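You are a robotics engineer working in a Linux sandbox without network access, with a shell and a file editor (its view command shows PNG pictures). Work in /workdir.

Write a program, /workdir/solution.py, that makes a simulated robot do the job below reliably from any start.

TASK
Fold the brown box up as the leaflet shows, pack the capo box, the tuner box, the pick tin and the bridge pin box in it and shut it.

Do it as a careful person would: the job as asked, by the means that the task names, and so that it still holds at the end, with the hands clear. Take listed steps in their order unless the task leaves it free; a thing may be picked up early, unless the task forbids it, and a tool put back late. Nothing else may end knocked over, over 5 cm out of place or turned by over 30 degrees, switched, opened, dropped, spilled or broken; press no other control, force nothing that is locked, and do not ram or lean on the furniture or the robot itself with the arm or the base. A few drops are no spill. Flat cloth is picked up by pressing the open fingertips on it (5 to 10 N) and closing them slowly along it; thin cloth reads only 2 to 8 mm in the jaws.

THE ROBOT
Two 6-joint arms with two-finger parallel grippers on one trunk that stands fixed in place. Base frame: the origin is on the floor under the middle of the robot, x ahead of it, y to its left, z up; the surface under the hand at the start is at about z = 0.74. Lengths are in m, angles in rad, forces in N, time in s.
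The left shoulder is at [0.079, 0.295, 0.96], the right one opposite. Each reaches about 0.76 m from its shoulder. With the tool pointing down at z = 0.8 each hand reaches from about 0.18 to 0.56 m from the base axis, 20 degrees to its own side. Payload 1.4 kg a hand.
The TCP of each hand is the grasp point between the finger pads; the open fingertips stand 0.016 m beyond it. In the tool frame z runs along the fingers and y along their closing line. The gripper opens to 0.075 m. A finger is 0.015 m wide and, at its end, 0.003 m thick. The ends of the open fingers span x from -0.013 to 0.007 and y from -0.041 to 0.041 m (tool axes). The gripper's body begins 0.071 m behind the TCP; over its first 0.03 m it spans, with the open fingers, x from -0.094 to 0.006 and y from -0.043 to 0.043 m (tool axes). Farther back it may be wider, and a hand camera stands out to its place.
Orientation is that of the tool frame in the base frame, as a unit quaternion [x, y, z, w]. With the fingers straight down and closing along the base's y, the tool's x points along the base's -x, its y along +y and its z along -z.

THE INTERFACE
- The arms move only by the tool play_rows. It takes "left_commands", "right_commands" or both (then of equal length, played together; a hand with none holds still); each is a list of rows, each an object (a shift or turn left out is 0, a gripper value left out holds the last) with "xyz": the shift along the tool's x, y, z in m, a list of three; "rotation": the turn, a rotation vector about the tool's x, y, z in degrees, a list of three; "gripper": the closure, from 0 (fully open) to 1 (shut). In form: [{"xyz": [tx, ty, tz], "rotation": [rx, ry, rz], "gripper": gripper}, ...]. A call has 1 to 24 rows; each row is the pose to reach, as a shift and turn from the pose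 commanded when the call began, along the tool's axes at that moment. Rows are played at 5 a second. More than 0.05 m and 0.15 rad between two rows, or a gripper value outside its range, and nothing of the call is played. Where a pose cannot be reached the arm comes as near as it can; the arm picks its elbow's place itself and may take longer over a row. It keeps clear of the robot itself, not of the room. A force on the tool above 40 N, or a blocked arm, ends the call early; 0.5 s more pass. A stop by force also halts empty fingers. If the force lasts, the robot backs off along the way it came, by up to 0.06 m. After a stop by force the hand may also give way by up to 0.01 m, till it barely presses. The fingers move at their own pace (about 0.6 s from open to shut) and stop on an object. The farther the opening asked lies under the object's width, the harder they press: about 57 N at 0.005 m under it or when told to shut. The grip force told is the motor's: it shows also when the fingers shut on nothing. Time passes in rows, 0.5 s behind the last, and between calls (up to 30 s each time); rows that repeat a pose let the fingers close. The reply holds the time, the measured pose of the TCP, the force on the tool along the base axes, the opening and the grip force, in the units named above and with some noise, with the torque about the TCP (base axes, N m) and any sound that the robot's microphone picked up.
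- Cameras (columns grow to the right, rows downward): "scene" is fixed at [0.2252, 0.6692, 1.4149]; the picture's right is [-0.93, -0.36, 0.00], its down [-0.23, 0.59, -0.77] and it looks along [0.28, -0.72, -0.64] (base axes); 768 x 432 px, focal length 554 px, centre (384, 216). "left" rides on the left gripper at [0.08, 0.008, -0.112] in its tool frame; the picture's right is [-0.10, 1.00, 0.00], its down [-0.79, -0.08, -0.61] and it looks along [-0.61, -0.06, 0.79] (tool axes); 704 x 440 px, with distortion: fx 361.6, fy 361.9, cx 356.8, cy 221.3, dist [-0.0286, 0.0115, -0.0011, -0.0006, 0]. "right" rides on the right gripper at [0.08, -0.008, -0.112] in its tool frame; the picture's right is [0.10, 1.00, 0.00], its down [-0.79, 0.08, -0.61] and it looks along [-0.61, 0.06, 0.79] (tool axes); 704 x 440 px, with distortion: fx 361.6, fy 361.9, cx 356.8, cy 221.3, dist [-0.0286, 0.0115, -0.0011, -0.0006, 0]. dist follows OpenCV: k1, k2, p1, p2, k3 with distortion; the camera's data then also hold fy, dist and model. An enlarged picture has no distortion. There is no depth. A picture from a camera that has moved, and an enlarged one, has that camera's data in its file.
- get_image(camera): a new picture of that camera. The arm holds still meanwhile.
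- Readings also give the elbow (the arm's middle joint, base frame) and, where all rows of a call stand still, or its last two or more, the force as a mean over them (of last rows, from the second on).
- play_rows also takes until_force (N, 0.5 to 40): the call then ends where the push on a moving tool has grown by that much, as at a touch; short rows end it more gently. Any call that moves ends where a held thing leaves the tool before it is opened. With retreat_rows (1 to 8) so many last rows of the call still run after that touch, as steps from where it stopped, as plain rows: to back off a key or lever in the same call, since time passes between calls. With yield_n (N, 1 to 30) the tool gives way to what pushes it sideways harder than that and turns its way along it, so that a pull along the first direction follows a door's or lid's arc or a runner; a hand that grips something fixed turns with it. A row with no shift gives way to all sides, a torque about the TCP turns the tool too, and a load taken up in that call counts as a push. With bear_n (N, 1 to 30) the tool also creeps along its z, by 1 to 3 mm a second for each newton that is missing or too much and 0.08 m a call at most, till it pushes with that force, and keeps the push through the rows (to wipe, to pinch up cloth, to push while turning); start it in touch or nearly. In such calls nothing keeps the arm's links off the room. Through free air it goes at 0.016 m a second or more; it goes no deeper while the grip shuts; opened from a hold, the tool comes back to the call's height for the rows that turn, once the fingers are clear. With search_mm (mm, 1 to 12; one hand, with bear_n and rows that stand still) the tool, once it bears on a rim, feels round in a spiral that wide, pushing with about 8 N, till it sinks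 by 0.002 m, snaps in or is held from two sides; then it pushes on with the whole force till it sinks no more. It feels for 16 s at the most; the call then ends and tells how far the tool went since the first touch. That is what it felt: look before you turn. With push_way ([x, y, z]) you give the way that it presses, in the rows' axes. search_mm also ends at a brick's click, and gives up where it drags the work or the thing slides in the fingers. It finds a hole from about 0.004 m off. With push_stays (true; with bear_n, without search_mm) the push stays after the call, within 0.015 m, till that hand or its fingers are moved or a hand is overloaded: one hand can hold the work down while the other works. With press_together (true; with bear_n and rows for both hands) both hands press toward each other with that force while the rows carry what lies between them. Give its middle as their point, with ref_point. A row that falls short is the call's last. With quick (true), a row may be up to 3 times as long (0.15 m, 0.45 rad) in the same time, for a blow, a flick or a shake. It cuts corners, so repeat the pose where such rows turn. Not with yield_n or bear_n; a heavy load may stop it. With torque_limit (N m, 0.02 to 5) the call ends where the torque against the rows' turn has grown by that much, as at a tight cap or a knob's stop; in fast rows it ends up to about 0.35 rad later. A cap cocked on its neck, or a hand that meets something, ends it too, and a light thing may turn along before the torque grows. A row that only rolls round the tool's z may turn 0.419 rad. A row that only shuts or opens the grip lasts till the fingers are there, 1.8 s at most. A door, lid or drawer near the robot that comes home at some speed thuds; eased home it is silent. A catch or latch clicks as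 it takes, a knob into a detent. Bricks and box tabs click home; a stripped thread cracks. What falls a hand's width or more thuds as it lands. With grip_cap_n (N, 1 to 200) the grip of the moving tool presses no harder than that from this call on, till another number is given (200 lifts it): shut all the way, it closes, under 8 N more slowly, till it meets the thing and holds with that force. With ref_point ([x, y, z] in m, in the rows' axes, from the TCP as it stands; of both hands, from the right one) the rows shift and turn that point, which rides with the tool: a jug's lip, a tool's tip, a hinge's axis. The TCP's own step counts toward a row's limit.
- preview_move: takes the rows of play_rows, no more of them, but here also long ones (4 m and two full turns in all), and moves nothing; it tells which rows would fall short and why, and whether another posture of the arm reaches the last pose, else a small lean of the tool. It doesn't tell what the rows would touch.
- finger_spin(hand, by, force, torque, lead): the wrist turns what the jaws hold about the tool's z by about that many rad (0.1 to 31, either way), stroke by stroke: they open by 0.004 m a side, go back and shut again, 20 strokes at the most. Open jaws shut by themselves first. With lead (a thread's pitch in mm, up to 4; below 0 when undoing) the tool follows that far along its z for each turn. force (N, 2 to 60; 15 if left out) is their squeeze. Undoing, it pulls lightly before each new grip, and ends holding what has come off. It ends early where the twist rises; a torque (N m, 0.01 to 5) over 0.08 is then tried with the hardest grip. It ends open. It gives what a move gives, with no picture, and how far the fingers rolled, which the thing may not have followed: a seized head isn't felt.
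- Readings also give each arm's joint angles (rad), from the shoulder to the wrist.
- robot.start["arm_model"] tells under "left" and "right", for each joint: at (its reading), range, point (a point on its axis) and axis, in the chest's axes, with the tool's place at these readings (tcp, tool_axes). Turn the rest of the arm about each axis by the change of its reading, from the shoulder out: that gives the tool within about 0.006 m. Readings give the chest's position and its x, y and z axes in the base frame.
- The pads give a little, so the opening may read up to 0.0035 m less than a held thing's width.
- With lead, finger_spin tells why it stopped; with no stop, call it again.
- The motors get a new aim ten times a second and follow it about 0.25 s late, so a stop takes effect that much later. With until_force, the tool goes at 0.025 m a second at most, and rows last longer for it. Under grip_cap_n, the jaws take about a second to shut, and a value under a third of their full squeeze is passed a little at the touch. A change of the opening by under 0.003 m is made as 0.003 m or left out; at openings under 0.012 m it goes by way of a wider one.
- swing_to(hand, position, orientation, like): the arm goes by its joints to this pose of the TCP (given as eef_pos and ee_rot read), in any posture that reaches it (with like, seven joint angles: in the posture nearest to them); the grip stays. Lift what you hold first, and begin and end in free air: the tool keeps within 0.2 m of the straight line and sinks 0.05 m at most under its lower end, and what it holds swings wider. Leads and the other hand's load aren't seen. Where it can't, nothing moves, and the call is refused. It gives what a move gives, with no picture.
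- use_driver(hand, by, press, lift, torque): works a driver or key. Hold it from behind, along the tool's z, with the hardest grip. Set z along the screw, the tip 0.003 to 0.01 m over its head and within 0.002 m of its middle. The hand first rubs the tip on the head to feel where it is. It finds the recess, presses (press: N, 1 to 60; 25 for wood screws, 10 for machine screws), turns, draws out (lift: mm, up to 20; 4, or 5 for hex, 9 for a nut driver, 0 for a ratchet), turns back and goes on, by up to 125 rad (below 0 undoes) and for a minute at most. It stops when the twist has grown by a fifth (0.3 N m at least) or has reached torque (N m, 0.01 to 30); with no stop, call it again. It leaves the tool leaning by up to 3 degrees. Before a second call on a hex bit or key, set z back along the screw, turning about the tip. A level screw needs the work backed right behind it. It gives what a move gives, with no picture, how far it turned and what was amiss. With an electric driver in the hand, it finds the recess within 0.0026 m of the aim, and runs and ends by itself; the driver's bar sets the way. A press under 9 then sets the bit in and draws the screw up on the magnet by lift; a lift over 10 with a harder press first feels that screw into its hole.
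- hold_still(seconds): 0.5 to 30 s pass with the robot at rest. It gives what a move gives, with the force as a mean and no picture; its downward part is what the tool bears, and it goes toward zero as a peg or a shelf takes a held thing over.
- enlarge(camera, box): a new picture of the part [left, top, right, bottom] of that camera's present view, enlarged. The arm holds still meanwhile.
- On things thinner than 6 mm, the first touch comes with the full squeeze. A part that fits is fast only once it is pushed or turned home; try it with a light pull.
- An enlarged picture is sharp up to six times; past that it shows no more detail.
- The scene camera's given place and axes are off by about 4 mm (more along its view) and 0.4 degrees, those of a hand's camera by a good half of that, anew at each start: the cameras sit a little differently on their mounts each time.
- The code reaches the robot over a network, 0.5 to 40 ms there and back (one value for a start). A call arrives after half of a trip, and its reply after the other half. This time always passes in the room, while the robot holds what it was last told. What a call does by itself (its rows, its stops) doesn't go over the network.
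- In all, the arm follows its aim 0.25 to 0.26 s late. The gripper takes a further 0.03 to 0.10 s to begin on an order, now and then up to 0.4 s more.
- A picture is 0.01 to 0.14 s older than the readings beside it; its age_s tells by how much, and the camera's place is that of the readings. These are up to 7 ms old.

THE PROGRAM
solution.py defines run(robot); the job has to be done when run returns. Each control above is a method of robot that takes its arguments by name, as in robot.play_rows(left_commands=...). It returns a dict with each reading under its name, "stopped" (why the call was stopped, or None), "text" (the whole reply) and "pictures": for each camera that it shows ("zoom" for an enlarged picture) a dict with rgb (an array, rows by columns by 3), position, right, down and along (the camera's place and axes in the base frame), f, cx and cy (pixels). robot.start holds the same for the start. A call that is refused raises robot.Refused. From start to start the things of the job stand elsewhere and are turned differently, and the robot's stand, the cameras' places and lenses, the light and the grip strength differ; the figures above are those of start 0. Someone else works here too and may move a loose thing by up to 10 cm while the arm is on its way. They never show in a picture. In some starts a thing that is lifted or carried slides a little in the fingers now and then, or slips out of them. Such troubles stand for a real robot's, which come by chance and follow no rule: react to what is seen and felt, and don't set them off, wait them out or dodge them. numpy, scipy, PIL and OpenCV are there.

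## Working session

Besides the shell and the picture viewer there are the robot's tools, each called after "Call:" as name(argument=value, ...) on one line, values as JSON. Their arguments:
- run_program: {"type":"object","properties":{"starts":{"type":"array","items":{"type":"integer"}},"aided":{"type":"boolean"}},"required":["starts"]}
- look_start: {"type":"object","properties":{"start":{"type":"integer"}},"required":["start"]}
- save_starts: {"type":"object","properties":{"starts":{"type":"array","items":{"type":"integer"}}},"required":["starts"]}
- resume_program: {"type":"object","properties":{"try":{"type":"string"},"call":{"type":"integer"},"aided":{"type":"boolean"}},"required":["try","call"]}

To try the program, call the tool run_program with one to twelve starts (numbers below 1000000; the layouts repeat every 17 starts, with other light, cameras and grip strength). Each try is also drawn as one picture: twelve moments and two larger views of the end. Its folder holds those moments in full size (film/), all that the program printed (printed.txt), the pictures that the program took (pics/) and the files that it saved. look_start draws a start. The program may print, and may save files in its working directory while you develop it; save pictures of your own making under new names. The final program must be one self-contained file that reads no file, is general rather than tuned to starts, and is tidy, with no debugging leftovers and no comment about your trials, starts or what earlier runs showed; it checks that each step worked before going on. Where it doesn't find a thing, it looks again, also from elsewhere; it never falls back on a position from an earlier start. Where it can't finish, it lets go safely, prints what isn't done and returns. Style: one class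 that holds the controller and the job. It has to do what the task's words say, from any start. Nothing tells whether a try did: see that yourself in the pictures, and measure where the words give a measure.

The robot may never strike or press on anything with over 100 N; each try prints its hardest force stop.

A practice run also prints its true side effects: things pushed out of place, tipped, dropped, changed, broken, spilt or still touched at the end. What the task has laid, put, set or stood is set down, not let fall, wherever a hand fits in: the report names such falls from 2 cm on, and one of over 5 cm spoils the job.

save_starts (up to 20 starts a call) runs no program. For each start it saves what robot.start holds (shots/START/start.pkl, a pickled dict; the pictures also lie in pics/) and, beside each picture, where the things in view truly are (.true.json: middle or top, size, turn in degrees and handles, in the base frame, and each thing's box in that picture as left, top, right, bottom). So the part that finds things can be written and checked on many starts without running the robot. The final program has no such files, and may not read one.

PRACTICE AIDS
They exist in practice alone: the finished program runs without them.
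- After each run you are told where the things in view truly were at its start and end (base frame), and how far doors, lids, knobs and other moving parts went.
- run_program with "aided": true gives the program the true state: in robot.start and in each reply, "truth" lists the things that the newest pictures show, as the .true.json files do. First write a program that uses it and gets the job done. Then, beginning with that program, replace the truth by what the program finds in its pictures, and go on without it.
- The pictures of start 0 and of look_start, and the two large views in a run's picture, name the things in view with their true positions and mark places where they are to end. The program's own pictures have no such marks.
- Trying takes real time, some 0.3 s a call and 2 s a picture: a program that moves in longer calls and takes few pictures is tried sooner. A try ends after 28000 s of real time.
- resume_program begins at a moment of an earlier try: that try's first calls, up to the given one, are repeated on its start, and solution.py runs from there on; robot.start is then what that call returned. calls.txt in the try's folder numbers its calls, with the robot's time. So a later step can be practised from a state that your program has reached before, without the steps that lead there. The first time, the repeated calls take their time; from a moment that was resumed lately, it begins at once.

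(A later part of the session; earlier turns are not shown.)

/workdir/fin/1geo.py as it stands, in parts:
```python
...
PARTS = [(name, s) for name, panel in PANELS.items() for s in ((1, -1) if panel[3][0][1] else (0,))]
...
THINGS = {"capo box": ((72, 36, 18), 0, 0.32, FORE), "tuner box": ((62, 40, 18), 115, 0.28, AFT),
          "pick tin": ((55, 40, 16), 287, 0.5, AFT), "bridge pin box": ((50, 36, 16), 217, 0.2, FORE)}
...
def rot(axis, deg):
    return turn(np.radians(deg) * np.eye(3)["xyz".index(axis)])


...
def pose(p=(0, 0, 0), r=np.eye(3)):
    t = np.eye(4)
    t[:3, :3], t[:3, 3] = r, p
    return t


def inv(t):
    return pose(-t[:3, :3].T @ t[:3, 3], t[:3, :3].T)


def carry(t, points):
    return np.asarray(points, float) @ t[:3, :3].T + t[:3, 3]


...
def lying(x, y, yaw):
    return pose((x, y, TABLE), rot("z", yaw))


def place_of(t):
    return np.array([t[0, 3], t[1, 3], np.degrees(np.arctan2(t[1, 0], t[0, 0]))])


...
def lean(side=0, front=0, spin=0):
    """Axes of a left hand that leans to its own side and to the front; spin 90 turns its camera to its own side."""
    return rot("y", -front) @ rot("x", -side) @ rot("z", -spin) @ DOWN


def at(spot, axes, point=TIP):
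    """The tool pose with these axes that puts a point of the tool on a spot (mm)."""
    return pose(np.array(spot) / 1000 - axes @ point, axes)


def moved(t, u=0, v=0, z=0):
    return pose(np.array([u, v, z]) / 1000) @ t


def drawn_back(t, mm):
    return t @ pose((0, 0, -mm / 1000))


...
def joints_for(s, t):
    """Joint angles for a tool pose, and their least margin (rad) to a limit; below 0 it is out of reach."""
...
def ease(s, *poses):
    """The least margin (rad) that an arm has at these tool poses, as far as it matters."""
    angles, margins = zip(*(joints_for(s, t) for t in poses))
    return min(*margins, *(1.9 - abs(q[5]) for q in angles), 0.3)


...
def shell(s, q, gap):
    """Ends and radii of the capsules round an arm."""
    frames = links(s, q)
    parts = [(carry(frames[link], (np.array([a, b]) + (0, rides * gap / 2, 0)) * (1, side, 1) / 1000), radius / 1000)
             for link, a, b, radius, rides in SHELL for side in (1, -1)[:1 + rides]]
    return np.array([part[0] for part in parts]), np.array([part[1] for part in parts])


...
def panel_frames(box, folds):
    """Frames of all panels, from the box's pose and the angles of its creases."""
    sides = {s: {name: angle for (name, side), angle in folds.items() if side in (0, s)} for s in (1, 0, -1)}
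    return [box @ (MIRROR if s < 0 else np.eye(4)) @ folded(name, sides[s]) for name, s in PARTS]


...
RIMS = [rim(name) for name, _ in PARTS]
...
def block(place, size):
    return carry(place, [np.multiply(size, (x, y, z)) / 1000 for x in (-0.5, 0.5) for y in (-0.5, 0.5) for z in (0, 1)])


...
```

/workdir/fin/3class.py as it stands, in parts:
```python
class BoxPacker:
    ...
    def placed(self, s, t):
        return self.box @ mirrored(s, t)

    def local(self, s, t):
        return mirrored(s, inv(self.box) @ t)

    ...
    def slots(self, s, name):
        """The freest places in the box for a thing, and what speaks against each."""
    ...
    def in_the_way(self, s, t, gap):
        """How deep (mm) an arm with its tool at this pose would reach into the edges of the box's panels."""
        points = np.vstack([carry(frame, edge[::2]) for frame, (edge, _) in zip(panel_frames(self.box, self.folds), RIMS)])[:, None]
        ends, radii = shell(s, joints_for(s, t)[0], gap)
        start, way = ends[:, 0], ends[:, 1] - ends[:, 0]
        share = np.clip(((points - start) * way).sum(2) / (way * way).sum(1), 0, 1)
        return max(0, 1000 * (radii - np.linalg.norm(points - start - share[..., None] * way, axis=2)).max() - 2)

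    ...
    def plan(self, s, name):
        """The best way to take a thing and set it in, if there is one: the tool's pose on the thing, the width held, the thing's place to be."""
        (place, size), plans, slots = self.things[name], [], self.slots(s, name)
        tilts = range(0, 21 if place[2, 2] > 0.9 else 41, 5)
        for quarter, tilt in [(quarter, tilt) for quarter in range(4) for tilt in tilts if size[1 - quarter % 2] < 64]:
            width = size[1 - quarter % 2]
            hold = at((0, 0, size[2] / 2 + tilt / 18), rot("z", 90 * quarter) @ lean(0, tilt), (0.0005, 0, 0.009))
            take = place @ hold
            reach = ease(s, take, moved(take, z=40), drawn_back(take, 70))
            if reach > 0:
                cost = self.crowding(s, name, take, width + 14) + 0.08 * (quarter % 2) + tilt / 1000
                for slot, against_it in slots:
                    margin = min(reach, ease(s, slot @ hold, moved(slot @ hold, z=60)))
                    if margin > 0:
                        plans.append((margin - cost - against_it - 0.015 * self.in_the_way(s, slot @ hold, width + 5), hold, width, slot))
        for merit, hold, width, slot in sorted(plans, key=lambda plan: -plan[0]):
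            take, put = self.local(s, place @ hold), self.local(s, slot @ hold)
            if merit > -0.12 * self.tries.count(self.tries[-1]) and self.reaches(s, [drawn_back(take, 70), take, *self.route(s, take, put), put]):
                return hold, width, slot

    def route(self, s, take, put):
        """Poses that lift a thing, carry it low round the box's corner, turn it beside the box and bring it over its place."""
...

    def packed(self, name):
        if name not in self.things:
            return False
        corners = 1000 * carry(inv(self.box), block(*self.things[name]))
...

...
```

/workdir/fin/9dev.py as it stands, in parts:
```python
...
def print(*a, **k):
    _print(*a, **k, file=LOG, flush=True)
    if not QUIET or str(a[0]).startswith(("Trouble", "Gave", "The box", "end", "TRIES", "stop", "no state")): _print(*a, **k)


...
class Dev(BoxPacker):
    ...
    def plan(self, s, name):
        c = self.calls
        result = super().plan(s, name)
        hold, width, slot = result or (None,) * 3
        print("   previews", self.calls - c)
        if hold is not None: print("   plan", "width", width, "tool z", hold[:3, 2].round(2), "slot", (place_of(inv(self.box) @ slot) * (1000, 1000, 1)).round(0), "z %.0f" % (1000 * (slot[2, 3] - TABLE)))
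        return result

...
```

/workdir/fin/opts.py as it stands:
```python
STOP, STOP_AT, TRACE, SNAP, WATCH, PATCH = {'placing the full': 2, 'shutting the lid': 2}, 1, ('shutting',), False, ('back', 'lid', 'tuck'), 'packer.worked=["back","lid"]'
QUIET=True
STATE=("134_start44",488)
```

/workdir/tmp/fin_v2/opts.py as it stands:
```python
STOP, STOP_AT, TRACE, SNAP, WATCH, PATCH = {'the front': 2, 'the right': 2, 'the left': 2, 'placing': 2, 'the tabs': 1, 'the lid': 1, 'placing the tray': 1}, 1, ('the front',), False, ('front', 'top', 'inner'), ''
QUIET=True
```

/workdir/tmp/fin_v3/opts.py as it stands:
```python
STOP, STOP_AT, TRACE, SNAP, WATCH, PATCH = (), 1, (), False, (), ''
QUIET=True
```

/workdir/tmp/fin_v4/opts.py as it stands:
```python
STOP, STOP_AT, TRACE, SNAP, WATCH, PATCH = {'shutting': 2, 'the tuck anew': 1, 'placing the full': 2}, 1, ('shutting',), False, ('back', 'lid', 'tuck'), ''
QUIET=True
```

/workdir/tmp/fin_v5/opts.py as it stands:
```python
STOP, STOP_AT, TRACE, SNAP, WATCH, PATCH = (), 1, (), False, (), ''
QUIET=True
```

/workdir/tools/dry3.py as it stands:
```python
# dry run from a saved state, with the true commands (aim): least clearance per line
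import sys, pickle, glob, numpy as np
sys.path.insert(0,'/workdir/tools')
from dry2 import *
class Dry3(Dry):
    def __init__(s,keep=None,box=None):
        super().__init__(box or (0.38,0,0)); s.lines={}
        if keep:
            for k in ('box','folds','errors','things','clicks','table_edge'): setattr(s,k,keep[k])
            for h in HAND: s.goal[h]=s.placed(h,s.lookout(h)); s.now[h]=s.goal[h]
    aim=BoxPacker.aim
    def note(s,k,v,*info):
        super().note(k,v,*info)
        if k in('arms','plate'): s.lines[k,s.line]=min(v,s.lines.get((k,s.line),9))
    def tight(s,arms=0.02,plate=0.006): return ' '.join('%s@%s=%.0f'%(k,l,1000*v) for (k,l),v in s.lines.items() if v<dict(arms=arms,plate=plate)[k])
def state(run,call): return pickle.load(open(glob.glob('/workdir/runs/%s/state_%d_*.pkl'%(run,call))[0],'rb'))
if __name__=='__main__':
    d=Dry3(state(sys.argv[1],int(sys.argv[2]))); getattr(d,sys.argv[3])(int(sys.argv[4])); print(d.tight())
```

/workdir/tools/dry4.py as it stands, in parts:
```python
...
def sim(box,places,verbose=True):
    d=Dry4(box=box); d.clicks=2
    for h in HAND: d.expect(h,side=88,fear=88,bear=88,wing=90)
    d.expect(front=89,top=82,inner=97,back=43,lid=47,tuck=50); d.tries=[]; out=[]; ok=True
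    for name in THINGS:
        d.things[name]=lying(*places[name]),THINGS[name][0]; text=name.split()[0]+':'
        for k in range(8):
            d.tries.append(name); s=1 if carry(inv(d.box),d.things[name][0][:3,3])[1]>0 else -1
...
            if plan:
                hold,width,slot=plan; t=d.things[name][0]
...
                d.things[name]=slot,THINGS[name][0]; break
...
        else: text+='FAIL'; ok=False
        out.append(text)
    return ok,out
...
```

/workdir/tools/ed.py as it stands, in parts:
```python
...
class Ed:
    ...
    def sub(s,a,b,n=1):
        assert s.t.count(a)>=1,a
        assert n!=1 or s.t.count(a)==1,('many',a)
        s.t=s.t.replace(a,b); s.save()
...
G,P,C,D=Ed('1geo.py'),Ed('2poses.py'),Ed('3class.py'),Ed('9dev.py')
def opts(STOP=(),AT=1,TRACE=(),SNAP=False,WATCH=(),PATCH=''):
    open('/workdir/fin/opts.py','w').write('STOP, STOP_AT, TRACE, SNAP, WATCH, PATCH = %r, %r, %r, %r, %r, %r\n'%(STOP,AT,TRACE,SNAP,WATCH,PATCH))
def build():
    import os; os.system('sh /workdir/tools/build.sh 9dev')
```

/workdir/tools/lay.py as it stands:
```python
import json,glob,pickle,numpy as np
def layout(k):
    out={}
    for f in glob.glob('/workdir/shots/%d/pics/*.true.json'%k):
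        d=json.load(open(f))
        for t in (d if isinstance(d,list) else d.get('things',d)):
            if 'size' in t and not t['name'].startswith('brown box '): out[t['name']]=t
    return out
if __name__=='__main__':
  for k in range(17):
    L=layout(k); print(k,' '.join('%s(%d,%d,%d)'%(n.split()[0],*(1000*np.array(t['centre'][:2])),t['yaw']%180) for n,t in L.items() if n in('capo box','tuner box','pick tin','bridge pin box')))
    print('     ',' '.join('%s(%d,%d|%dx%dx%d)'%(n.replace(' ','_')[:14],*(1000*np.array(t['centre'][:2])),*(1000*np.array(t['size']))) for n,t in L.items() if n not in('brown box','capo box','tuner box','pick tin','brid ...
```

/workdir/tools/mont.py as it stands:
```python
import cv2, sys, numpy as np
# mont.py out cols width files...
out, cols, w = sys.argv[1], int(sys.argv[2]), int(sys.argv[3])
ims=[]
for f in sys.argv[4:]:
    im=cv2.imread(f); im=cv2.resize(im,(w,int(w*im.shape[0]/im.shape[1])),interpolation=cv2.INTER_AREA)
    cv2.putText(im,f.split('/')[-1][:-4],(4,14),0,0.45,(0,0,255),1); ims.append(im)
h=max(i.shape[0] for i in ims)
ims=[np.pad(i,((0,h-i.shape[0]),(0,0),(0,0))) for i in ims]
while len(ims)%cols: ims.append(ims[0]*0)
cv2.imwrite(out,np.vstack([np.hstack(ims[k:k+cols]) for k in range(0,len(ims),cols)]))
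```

View /workdir/runs/140_start72/film.png

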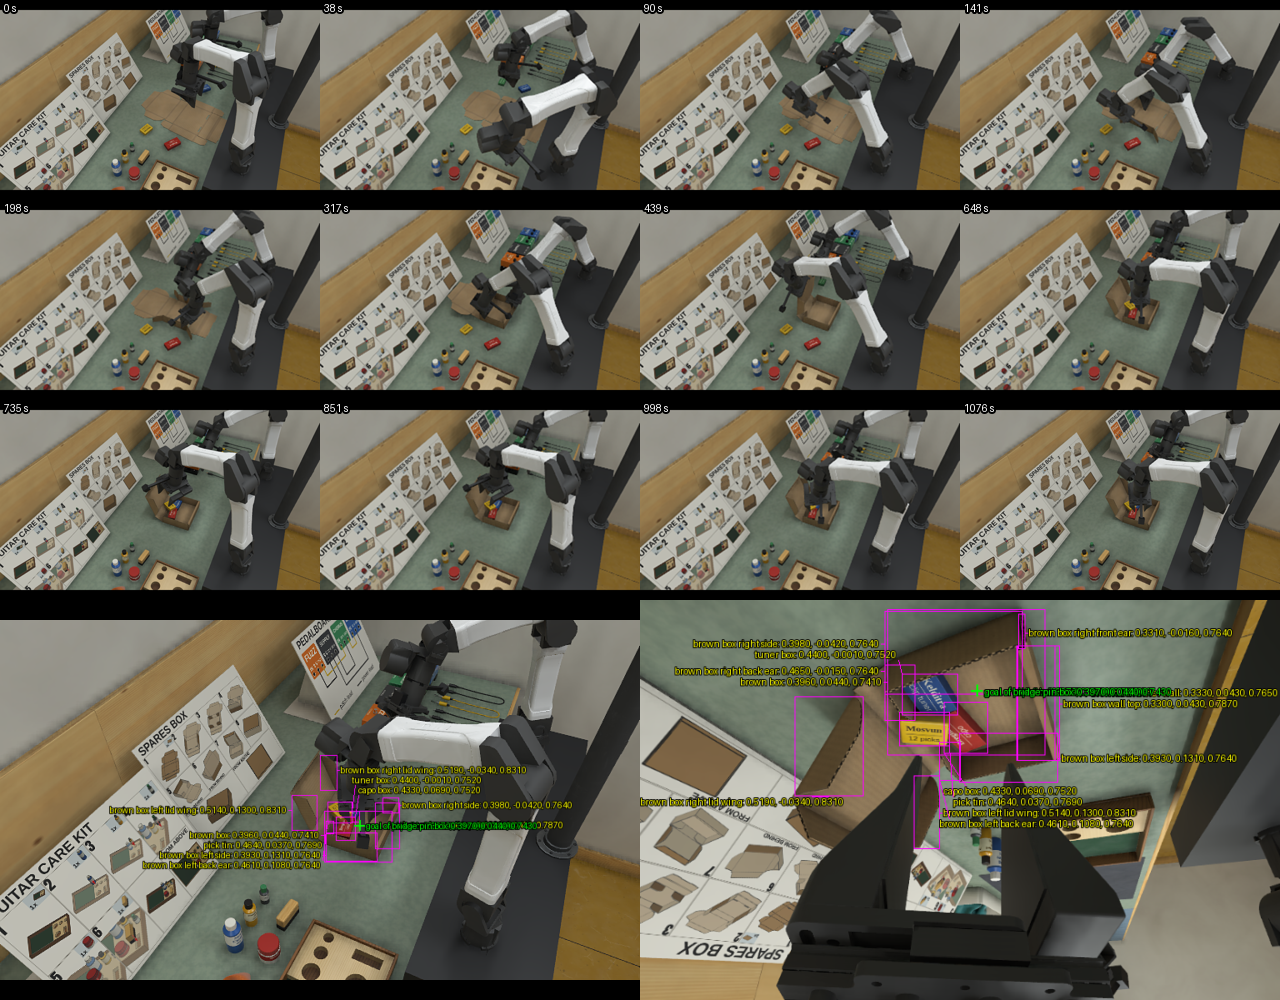

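```bash
cd /workdir && grep -n "get_image" runs/140_start72/calls.txt | awk '{printf "%s ", $0; print ""}' | sed -n 45,85p | cut -c1-70 | tr '\n' ';'; ls runs/140_start72/pics | grep png | sed -n 48,90p | tr '\n' ' '
```

```text
280:280 493.5 s get_image ;281:281 493.6 s get_image ;291:291 512.5 s get_image ;292:292 512.5 s get_image ;294:294 515.7 s get_image ;297:297 521.0 s get_image ;309:309 538.5 s get_image ;314:314 545.7 s get_image ;316:316 548.7 s get_image ;317:317 548.8 s get_image ;319:319 552.3 s get_image ;322:322 555.2 s get_image ;337:337 572.4 s get_image ;342:342 580.0 s get_image ;344:344 583.1 s get_image ;345:345 583.2 s get_image ;346:346 584.1 s get_image ;348:348 587.1 s get_image ;351:351 590.6 s get_image ;367:367 608.5 s get_image ;372:372 618.5 s get_image ;374:374 621.9 s get_image ;375:375 621.9 s get_image ;377:377 625.7 s get_image ;380:380 628.1 s get_image ;393:393 648.3 s get_image ;394:394 648.4 s get_image ;396:396 652.2 s get_image ;398:398 654.0 s get_image ;400:400 655.9 s get_image ;402:402 657.6 s get_image ;404:404 661.1 s get_image ;406:406 664.5 s get_image ;407:407 665.1 s get_image ;409:409 668.7 s get_image ;411:411 670.5 s get_image ;413:413 673.6 s get_image ;415:415 677.0 s get_image ;417:417 679.5 s get_image ;419:419 682.2 s get_image ;421:421 685.5 s get_image ;322_left.png 323_right.png 333_left.png 334_right.png 337_left.png 340_left.png 352_left.png 358_left.png 360_left.png 361_right.png 363_right.png 366_right.png 381_right.png 387_right.png 389_left.png 390_right.png 391_scene.png 393_left.png 396_left.png 412_left.png 418_left.png 420_left.png 421_right.png 423_left.png 426_left.png 440_left.png 441_right.png 443_left.png 445_left.png 447_left.png 449_left.png 451_left.png 453_left.png 454_scene.png 456_left.png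 458_left.png 460_right.png 462_left.png 464_left.png 466_left.png 468_right.png 470_left.png 472_left.png 
```

```bash
cd /workdir && P=runs/140_start72/pics && python3 tools/mont.py tmp/m.png 3 500 $P/340_left.png $P/352_left.png $P/358_left.png $P/366_right.png $P/381_right.png $P/387_right.png $P/396_left.png $P/412_left.png $P/418_left.png
```

```text
(no output)
```

View /workdir/tmp/m.png

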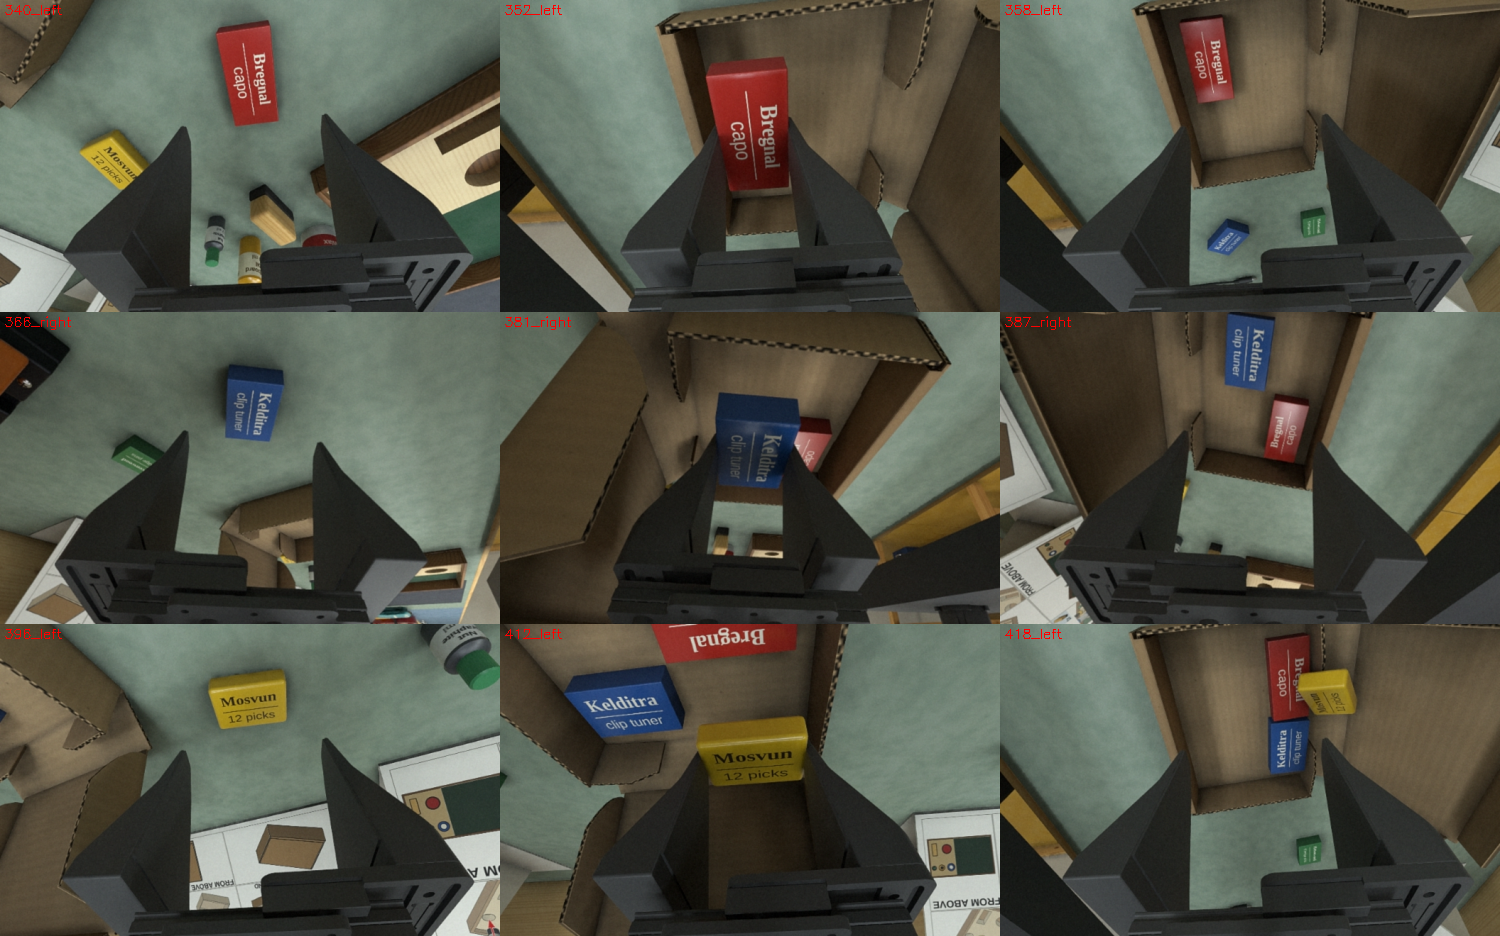

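```bash
cd /workdir && cat > /tmp/t1.py <<'EOF'
import sys,time; sys.path.insert(0,'/workdir/tools')
from dry3 import *
np.set_printoptions(suppress=True,linewidth=200,precision=3)
d=Dry3(state('136_start44',353)); d.views=[]; d.tries=['x']; d.reaches=lambda *a:True
d.box=lying(.391,.047,2); d.things={'capo box':(d.box@pose((-.026,.032,0),rot('z',90)),(72,36,18)),'tuner box':(d.box@pose((.023,-.037,0),rot('z',90)),(62,40,18))}
name='pick tin'; size=(55,40,16); s=1
place=lying(.505,.219,73); d.things[name]=place,size
print({k:round(v) for k,v in d.folds.items() if k[0] in 'back lid tuck'})
for quarter in range(4):
    for tilt in (0,10,20):
        hold = at((0, 0, size[2] / 2 + tilt / 18), rot("z", 90 * quarter) @ lean(0, tilt), (0.0005, 0, 0.009))
        take=place@hold; w=size[1-quarter%2]
        e=ease(s, take, moved(take, z=40), drawn_back(take, 70))
        if e<0: continue
        for slot,c in d.slots(s,name):
            if ease(s,slot@hold)<0: continue
            t,p=d.local(s,take),d.local(s,slot@hold); t0=time.time()
            print(quarter,tilt,round(e,2),round(ease(s,slot@hold),2),round(c,2),(place_of(inv(d.box)@slot)*(1000,1000,1)).round(0),[round(d.in_the_way(s,d.placed(s,x),g)) for x,g in [(drawn_back(t,70),75),(t,w+14)]+[(x,w) for x in d.route(s,t,p)]+[(moved(p,z=30),w),(p,w+5),(drawn_back(p,25),w+6),(moved(drawn_back(p,25),z=35),w+6),(moved(drawn_back(p,25),z=70),w+6)]])
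r=d.plan(s,name); print(r[1],r[0][:3,2],place_of(inv(d.box)@r[2]))
EOF
python3 /tmp/t1.py
```

```text
{('back', 0): 40, ('lid', 0): 43, ('tuck', 0): 52}
0 0 0.26 0.3 0.25 [-26. -40. -90.] [0, 14, 0, 0, 0, 0, 0, 0, 0, 0, 0, 0, 0, 3, 0, 0, 0]
0 0 0.26 0.3 0.0 [ 23.  40. -90.] [0, 14, 0, 0, 0, 0, 0, 0, 0, 0, 0, 0, 0, 19, 4, 0, 0]
0 10 0.3 0.3 0.25 [-26. -40. -90.] [6, 6, 4, 4, 0, 0, 0, 0, 0, 0, 0, 0, 0, 3, 0, 0, 0]
0 10 0.3 0.3 0.0 [ 23.  40. -90.] [6, 6, 4, 4, 0, 0, 0, 0, 0, 0, 0, 0, 0, 15, 0, 0, 0]
0 20 0.3 0.3 0.25 [-26. -40. -90.] [0, 0, 4, 4, 0, 0, 0, 0, 0, 0, 0, 0, 0, 3, 0, 0, 0]
0 20 0.3 0.3 0.0 [ 23.  40. -90.] [0, 0, 4, 4, 0, 0, 0, 0, 0, 0, 0, 0, 0, 12, 0, 0, 0]
2 0 0.3 0.3 0.25 [-26. -40.  90.] [0, 0, 1, 1, 0, 0, 0, 0, 0, 0, 0, 0, 0, 3, 0, 0, 0]
2 0 0.3 0.3 0.0 [23. 40. 90.] [0, 0, 1, 1, 0, 0, 0, 0, 0, 0, 0, 0, 0, 19, 4, 0, 0]
2 10 0.21 0.3 0.25 [-26. -40.  90.] [0, 0, 1, 1, 0, 0, 0, 0, 0, 0, 0, 0, 0, 3, 0, 0, 0]
2 10 0.21 0.3 0.0 [23. 40. 90.] [0, 0, 1, 1, 0, 0, 0, 0, 0, 0, 0, 0, 0, 15, 0, 0, 0]
2 20 0.11 0.3 0.25 [-26. -40.  90.] [0, 0, 0, 0, 0, 0, 0, 0, 0, 0, 0, 0, 0, 3, 0, 0, 0]
2 20 0.11 0.3 0.0 [23. 40. 90.] [0, 0, 0, 0, 0, 0, 0, 0, 0, 0, 0, 0, 0, 12, 0, 0, 0]
3 0 0.08 0.3 0.25 [-26. -40.  90.] [0, 0, 0, 0, 0, 0, 0, 0, 0, 0, 0, 0, 0, 2, 0, 0, 0]
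3 0 0.08 0.3 0.0 [23. 40. 90.] [0, 0, 0, 0, 0, 0, 0, 0, 0, 0, 0, 12, 10, 18, 9, 9, 7]
3 10 0.3 0.3 0.25 [-26. -40.  90.] [0, 0, 0, 0, 0, 0, 0, 0, 0, 0, 0, 0, 0, 0, 0, 0, 0]
3 10 0.3 0.3 0.0 [23. 40. 90.] [0, 0, 0, 0, 0, 0, 0, 0, 0, 0, 0, 5, 11, 17, 8, 5, 2]
3 20 0.3 0.3 0.25 [-26. -40.  90.] [0, 0, 0, 0, 0, 0, 0, 0, 0, 0, 0, 0, 0, 0, 0, 0, 0]
3 20 0.3 0.3 0.0 [23. 40. 90.] [0, 0, 0, 0, 0, 0, 0, 0, 0, 0, 0, 0, 12, 9, 6, 0, 0]
40 [ 0.342  0.    -0.94 ] [  0.023   0.041 -90.   ]
```

```bash
cd /workdir && cat > /tmp/e1.py <<'EOF'
import sys; sys.path.insert(0,'/workdir/tools')
from ed import *
C.sub('''                    if margin > 0:
                        plans.append((margin - cost - against_it - 0.015 * self''','''                    if margin > 0 and (quarter % 2 == 0 or self.local(s, slot)[0, 3] < 0):  # a crosswise hand has no room next to the lid
                        plans.append((margin - cost - against_it - 0.004 * self''')
C.sub('''        corners = 1000 * carry(inv(self.box), block(*self.things[name]))
        return bool(np.all((corners > (-55, -80, -9)) & (corners < (64, 80, 42))))''','''        corners = 1000 * carry(inv(self.box), block(*self.things[name]))
        return bool(np.all((corners > (-55, -80, -9)) & (corners < (64 + 8 * self.tries.count(f"packing the {name}"), 80, 42))))''')
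C.sub('''    def packed(self, name):
''','''    def packed(self, name):
        """Whether a thing lies in the box, clear of tuck, wings and lid; what juts out at the back, the back wall will push in."""
''')
C.sub('''        for name in THINGS:
            yield f"packing''','''        for name in sorted(THINGS, key=lambda thing: self.tries.count(f"packing the {thing}") // 3):
            yield f"packing''')
opts(); open('/workdir/fin/opts.py','a').write('QUIET=True\n'); build()
EOF
python3 /tmp/e1.py; python3 /tmp/t1.py | tail -1; cat tools/dry4.py | head -30
```

```text
40 [ 0.259  0.    -0.966] [  0.023   0.041 -90.   ]
# offline packing plans for all layouts
import sys; sys.path.insert(0,'/workdir/tools')
from dry3 import *
from lay import layout
class Dry4(Dry3):
    def move(s,h,mine,*a,**k):
        if len(mine)==6: s.how='%s x%s way%d'%('top' if mine[0][1][2] else 'hook',mine[0][0][:3,0].round(1),max(s.in_the_way(h,s.placed(h,t),0) for t in (mine[0][0],mine[2])))
        super().move(h,mine,*a,**k)
    def reaches(s,h,path):
        for t in s.way(h,path[0])+path[1:]:
            t=s.aim(h,moved(s.placed(h,t),u=-10,z=-10),np.zeros(6))
            p=carry(t,np.vstack([finger_points(50)[::3],BODY]))
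            if np.maximum(p[:,0]-0.166,p[:,2]-0.875).min()<0: return False
        return True
def sim(box,places,verbose=True):
    d=Dry4(box=box); d.clicks=2
    for h in HAND: d.expect(h,side=88,fear=88,bear=88,wing=90)
    d.expect(front=89,top=82,inner=97,back=43,lid=47,tuck=50); d.tries=[]; out=[]; ok=True
    for name in THINGS:
        d.things[name]=lying(*places[name]),THINGS[name][0]; text=name.split()[0]+':'
        for k in range(8):
            d.tries.append(name); s=1 if carry(inv(d.box),d.things[name][0][:3,3])[1]>0 else -1
            d.goal[s]=d.placed(s,d.lookout(s)); plan=d.plan(s,name)
            if plan:
                hold,width,slot=plan; t=d.things[name][0]
                text+='w%d t%.0f (%d,%d,%d) way%d/%d'%(width,np.degrees(np.arccos(-hold[2,2])),*np.round(1000*(inv(d.box)@slot)[:3,3]),d.in_the_way(s,t@hold,width+29),d.in_the_way(s,slot@hold,width+5))
                d.things[name]=slot,THINGS[name][0]; break
            before=d.things[name][0]; d.reset(); d.draw_near(s,name); b=1000*(inv(d.box)@before)[:2,3]; text+='D(%d,%d %s r%.2f) '%(*b,d.how,d.w['reach'][0])
        else: text+='FAIL'; ok=False
        out.append(text)
```

```bash
cd /workdir && python3 tools/dry4.py 0.38 2>&1 | cut -c1-230
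```

```text
0 capo:w36 t5 (-26,32,3) way0/0 | tuner:w40 t20 (23,-37,3) way0/11 | pick:D(266,248 hook x[ 0.  1. -0.] way0 r0.25) w40 t20 (23,41,3) way0/13 | bridge:D(274,-146 hook x[ 0.2  1.  -0.2] way0 r0.14) w36 t20 (-26,-43,3) way0/0
1 capo:w36 t0 (-26,32,3) way0/0 | tuner:w40 t20 (23,-37,3) way0/11 | pick:D(230,167 hook x[ 0.1  1.  -0.1] way0 r0.27) w40 t20 (23,40,3) way0/13 | bridge:w36 t20 (-26,-43,3) way0/0
2 capo:w36 t0 (-26,32,3) way0/0 | tuner:w40 t20 (23,-37,3) way0/11 | pick:w40 t20 (23,40,3) way0/12 | bridge:w50 t20 (-26,-43,3) way0/0
3 capo:D(-104,240 hook x[-0.  1. -0.] way0 r0.37) w36 t0 (-26,32,3) way0/0 | tuner:w40 t20 (23,-37,3) way0/11 | pick:w40 t20 (23,41,3) way0/13 | bridge:w36 t0 (-26,-43,3) way0/0
4 capo:w36 t0 (-26,32,3) way0/0 | tuner:w40 t20 (23,-37,3) way0/11 | pick:w40 t5 (23,41,3) way0/25 | bridge:w36 t0 (-26,-43,3) way0/0
5 capo:w36 t0 (-26,32,3) way0/0 | tuner:w40 t20 (23,-37,3) way0/11 | pick:D(-142,209 top x[-0.  1. -0.] way0 r0.49) w40 t15 (23,40,3) way0/15 | bridge:w36 t0 (-26,-43,3) way0/0
6 capo:w36 t0 (-26,32,3) way0/0 | tuner:w40 t15 (23,-37,3) way0/14 | pick:w40 t20 (23,40,3) way0/12 | bridge:w36 t0 (-26,-43,3) way0/0
7 capo:w36 t0 (-26,32,3) way0/0 | tuner:w40 t20 (23,-37,3) way0/11 | pick:w40 t20 (23,40,3) way0/12 | bridge:w36 t5 (-26,-43,3) way0/0
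8 capo:w36 t0 (-26,32,3) way0/0 | tuner:w40 t15 (23,-37,3) way0/13 | pick:w40 t20 (23,41,3) way0/13 | bridge:w36 t0 (-26,-43,3) way0/0
9 capo:w36 t0 (-26,32,3) way0/0 | tuner:w40 t20 (23,-37,3) way0/12 | pick:w40 t20 (23,40,3) way0/12 | bridge:w36 t0 (-26,-43,3) way0/0
10 capo:w36 t5 (-26,32,3) way0/0 | tuner:w40 t20 (23,-37,3) way0/12 | pick:w40 t20 (23,40,3) way0/12 | bridge:w36 t0 (-26,-43,3) way0/0
11 capo:w36 t0 (-26,32,3) way0/0 | tuner:w40 t20 (23,-37,3) way0/12 | pick:w40 t20 (23,40,3) way0/12 | bridge:w36 t0 (-26,-43,3) way0/0
12 capo:w36 t0 (-26,32,3) way0/0 | tuner:w40 t20 (23,-37,3) way0/12 | pick:w40 t20 (23,40,3) way0/12 | bridge:w36 t0 (-26,-43,3) way0/0
13 capo:w36 t0 (-26,32,3) way0/0 | tuner:w40 t15 (23,-37,3) way0/14 | pick:w40 t15 (23,40,3) way0/15 | bridge:w36 t20 (-26,-43,3) way0/0
14 capo:w36 t0 (-26,32,3) way0/0 | tuner:w40 t20 (23,-37,3) way0/12 | pick:w40 t20 (23,40,3) way0/12 | bridge:w36 t20 (-26,-43,3) way0/0
15 capo:D(-118,163 top x[ 0.   1.  -0.1] way0 r0.68) w36 t0 (-26,32,3) way0/0 | tuner:w40 t20 (23,-37,3) way0/12 | pick:w40 t20 (23,40,3) way0/12 | bridge:w36 t0 (-26,-43,3) way0/0
16 capo:w36 t0 (-26,32,3) way0/0 | tuner:w40 t20 (23,-37,3) way0/12 | pick:w40 t5 (23,40,3) way0/25 | bridge:w36 t0 (-26,-43,3) way0/0
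```

```bash
cd /workdir && cat > /tmp/t1.py <<'EOF'
import sys,time; sys.path.insert(0,'/workdir/tools')
from dry3 import *
np.set_printoptions(suppress=True,linewidth=200,precision=3)
d=Dry3(state('136_start44',353)); d.views=[]
for by in (-0.035,0.04):
  d.box=lying(.385,by,0); s=1
  for tilt in (0,5,10,15,20):
   for z in (0,25):
    hold = at((0, 0, 8 + tilt / 18), lean(0, tilt), (0.0005, 0, 0.009)); t=moved(d.box@pose((.023,.04,.003),rot('z',-90))@hold,z=z)
    ends, radii = shell(s, joints_for(s, t)[0], 45); out=[]
    for part,frame,(edge,_) in zip(PARTS,panel_frames(d.box,d.folds),RIMS):
        points=carry(frame,edge)[:,None]
        start, way = ends[:, 0], ends[:, 1] - ends[:, 0]
        share = np.clip(((points - start) * way).sum(2) / (way * way).sum(1), 0, 1)
        o=1000*(radii - np.linalg.norm(points - start - share[..., None] * way, axis=2))
        for k in np.nonzero(o.max(0)>2)[0]: out.append('%s%d/c%d r%d: %.0f @%s'%(*part,k,radii[k]*1000,o[:,k].max(),(1000*carry(inv(d.box),points[o[:,k].argmax(),0])).round(0)))
    print(by,tilt,z,out)
EOF
python3 /tmp/t1.py
```

```text
-0.035 0 0 ['tuck0/c11 r37: 16 @[ 92. -51. 181.]']
-0.035 0 25 ['tuck0/c11 r37: 3 @[ 92. -51. 181.]']
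-0.035 5 0 ['tuck0/c11 r37: 15 @[ 92. -35. 181.]']
-0.035 5 25 []
-0.035 10 0 ['tuck0/c11 r37: 13 @[ 92. -19. 181.]']
-0.035 10 25 []
-0.035 15 0 ['tuck0/c11 r37: 10 @[ 92.  -3. 181.]']
-0.035 15 25 []
-0.035 20 0 ['tuck0/c11 r37: 8 @[ 92.  17. 181.]']
-0.035 20 25 []
0.04 0 0 ['tuck0/c11 r37: 22 @[ 92. -47. 181.]']
0.04 0 25 ['tuck0/c11 r37: 6 @[ 92. -47. 181.]']
0.04 5 0 ['tuck0/c11 r37: 20 @[ 92. -27. 181.]']
0.04 5 25 []
0.04 10 0 ['tuck0/c11 r37: 18 @[ 92. -11. 181.]']
0.04 10 25 []
0.04 15 0 ['tuck0/c11 r37: 15 @[ 92.   5. 181.]']
0.04 15 25 []
0.04 20 0 ['tuck0/c11 r37: 14 @[ 92.  25. 181.]']
0.04 20 25 []
```

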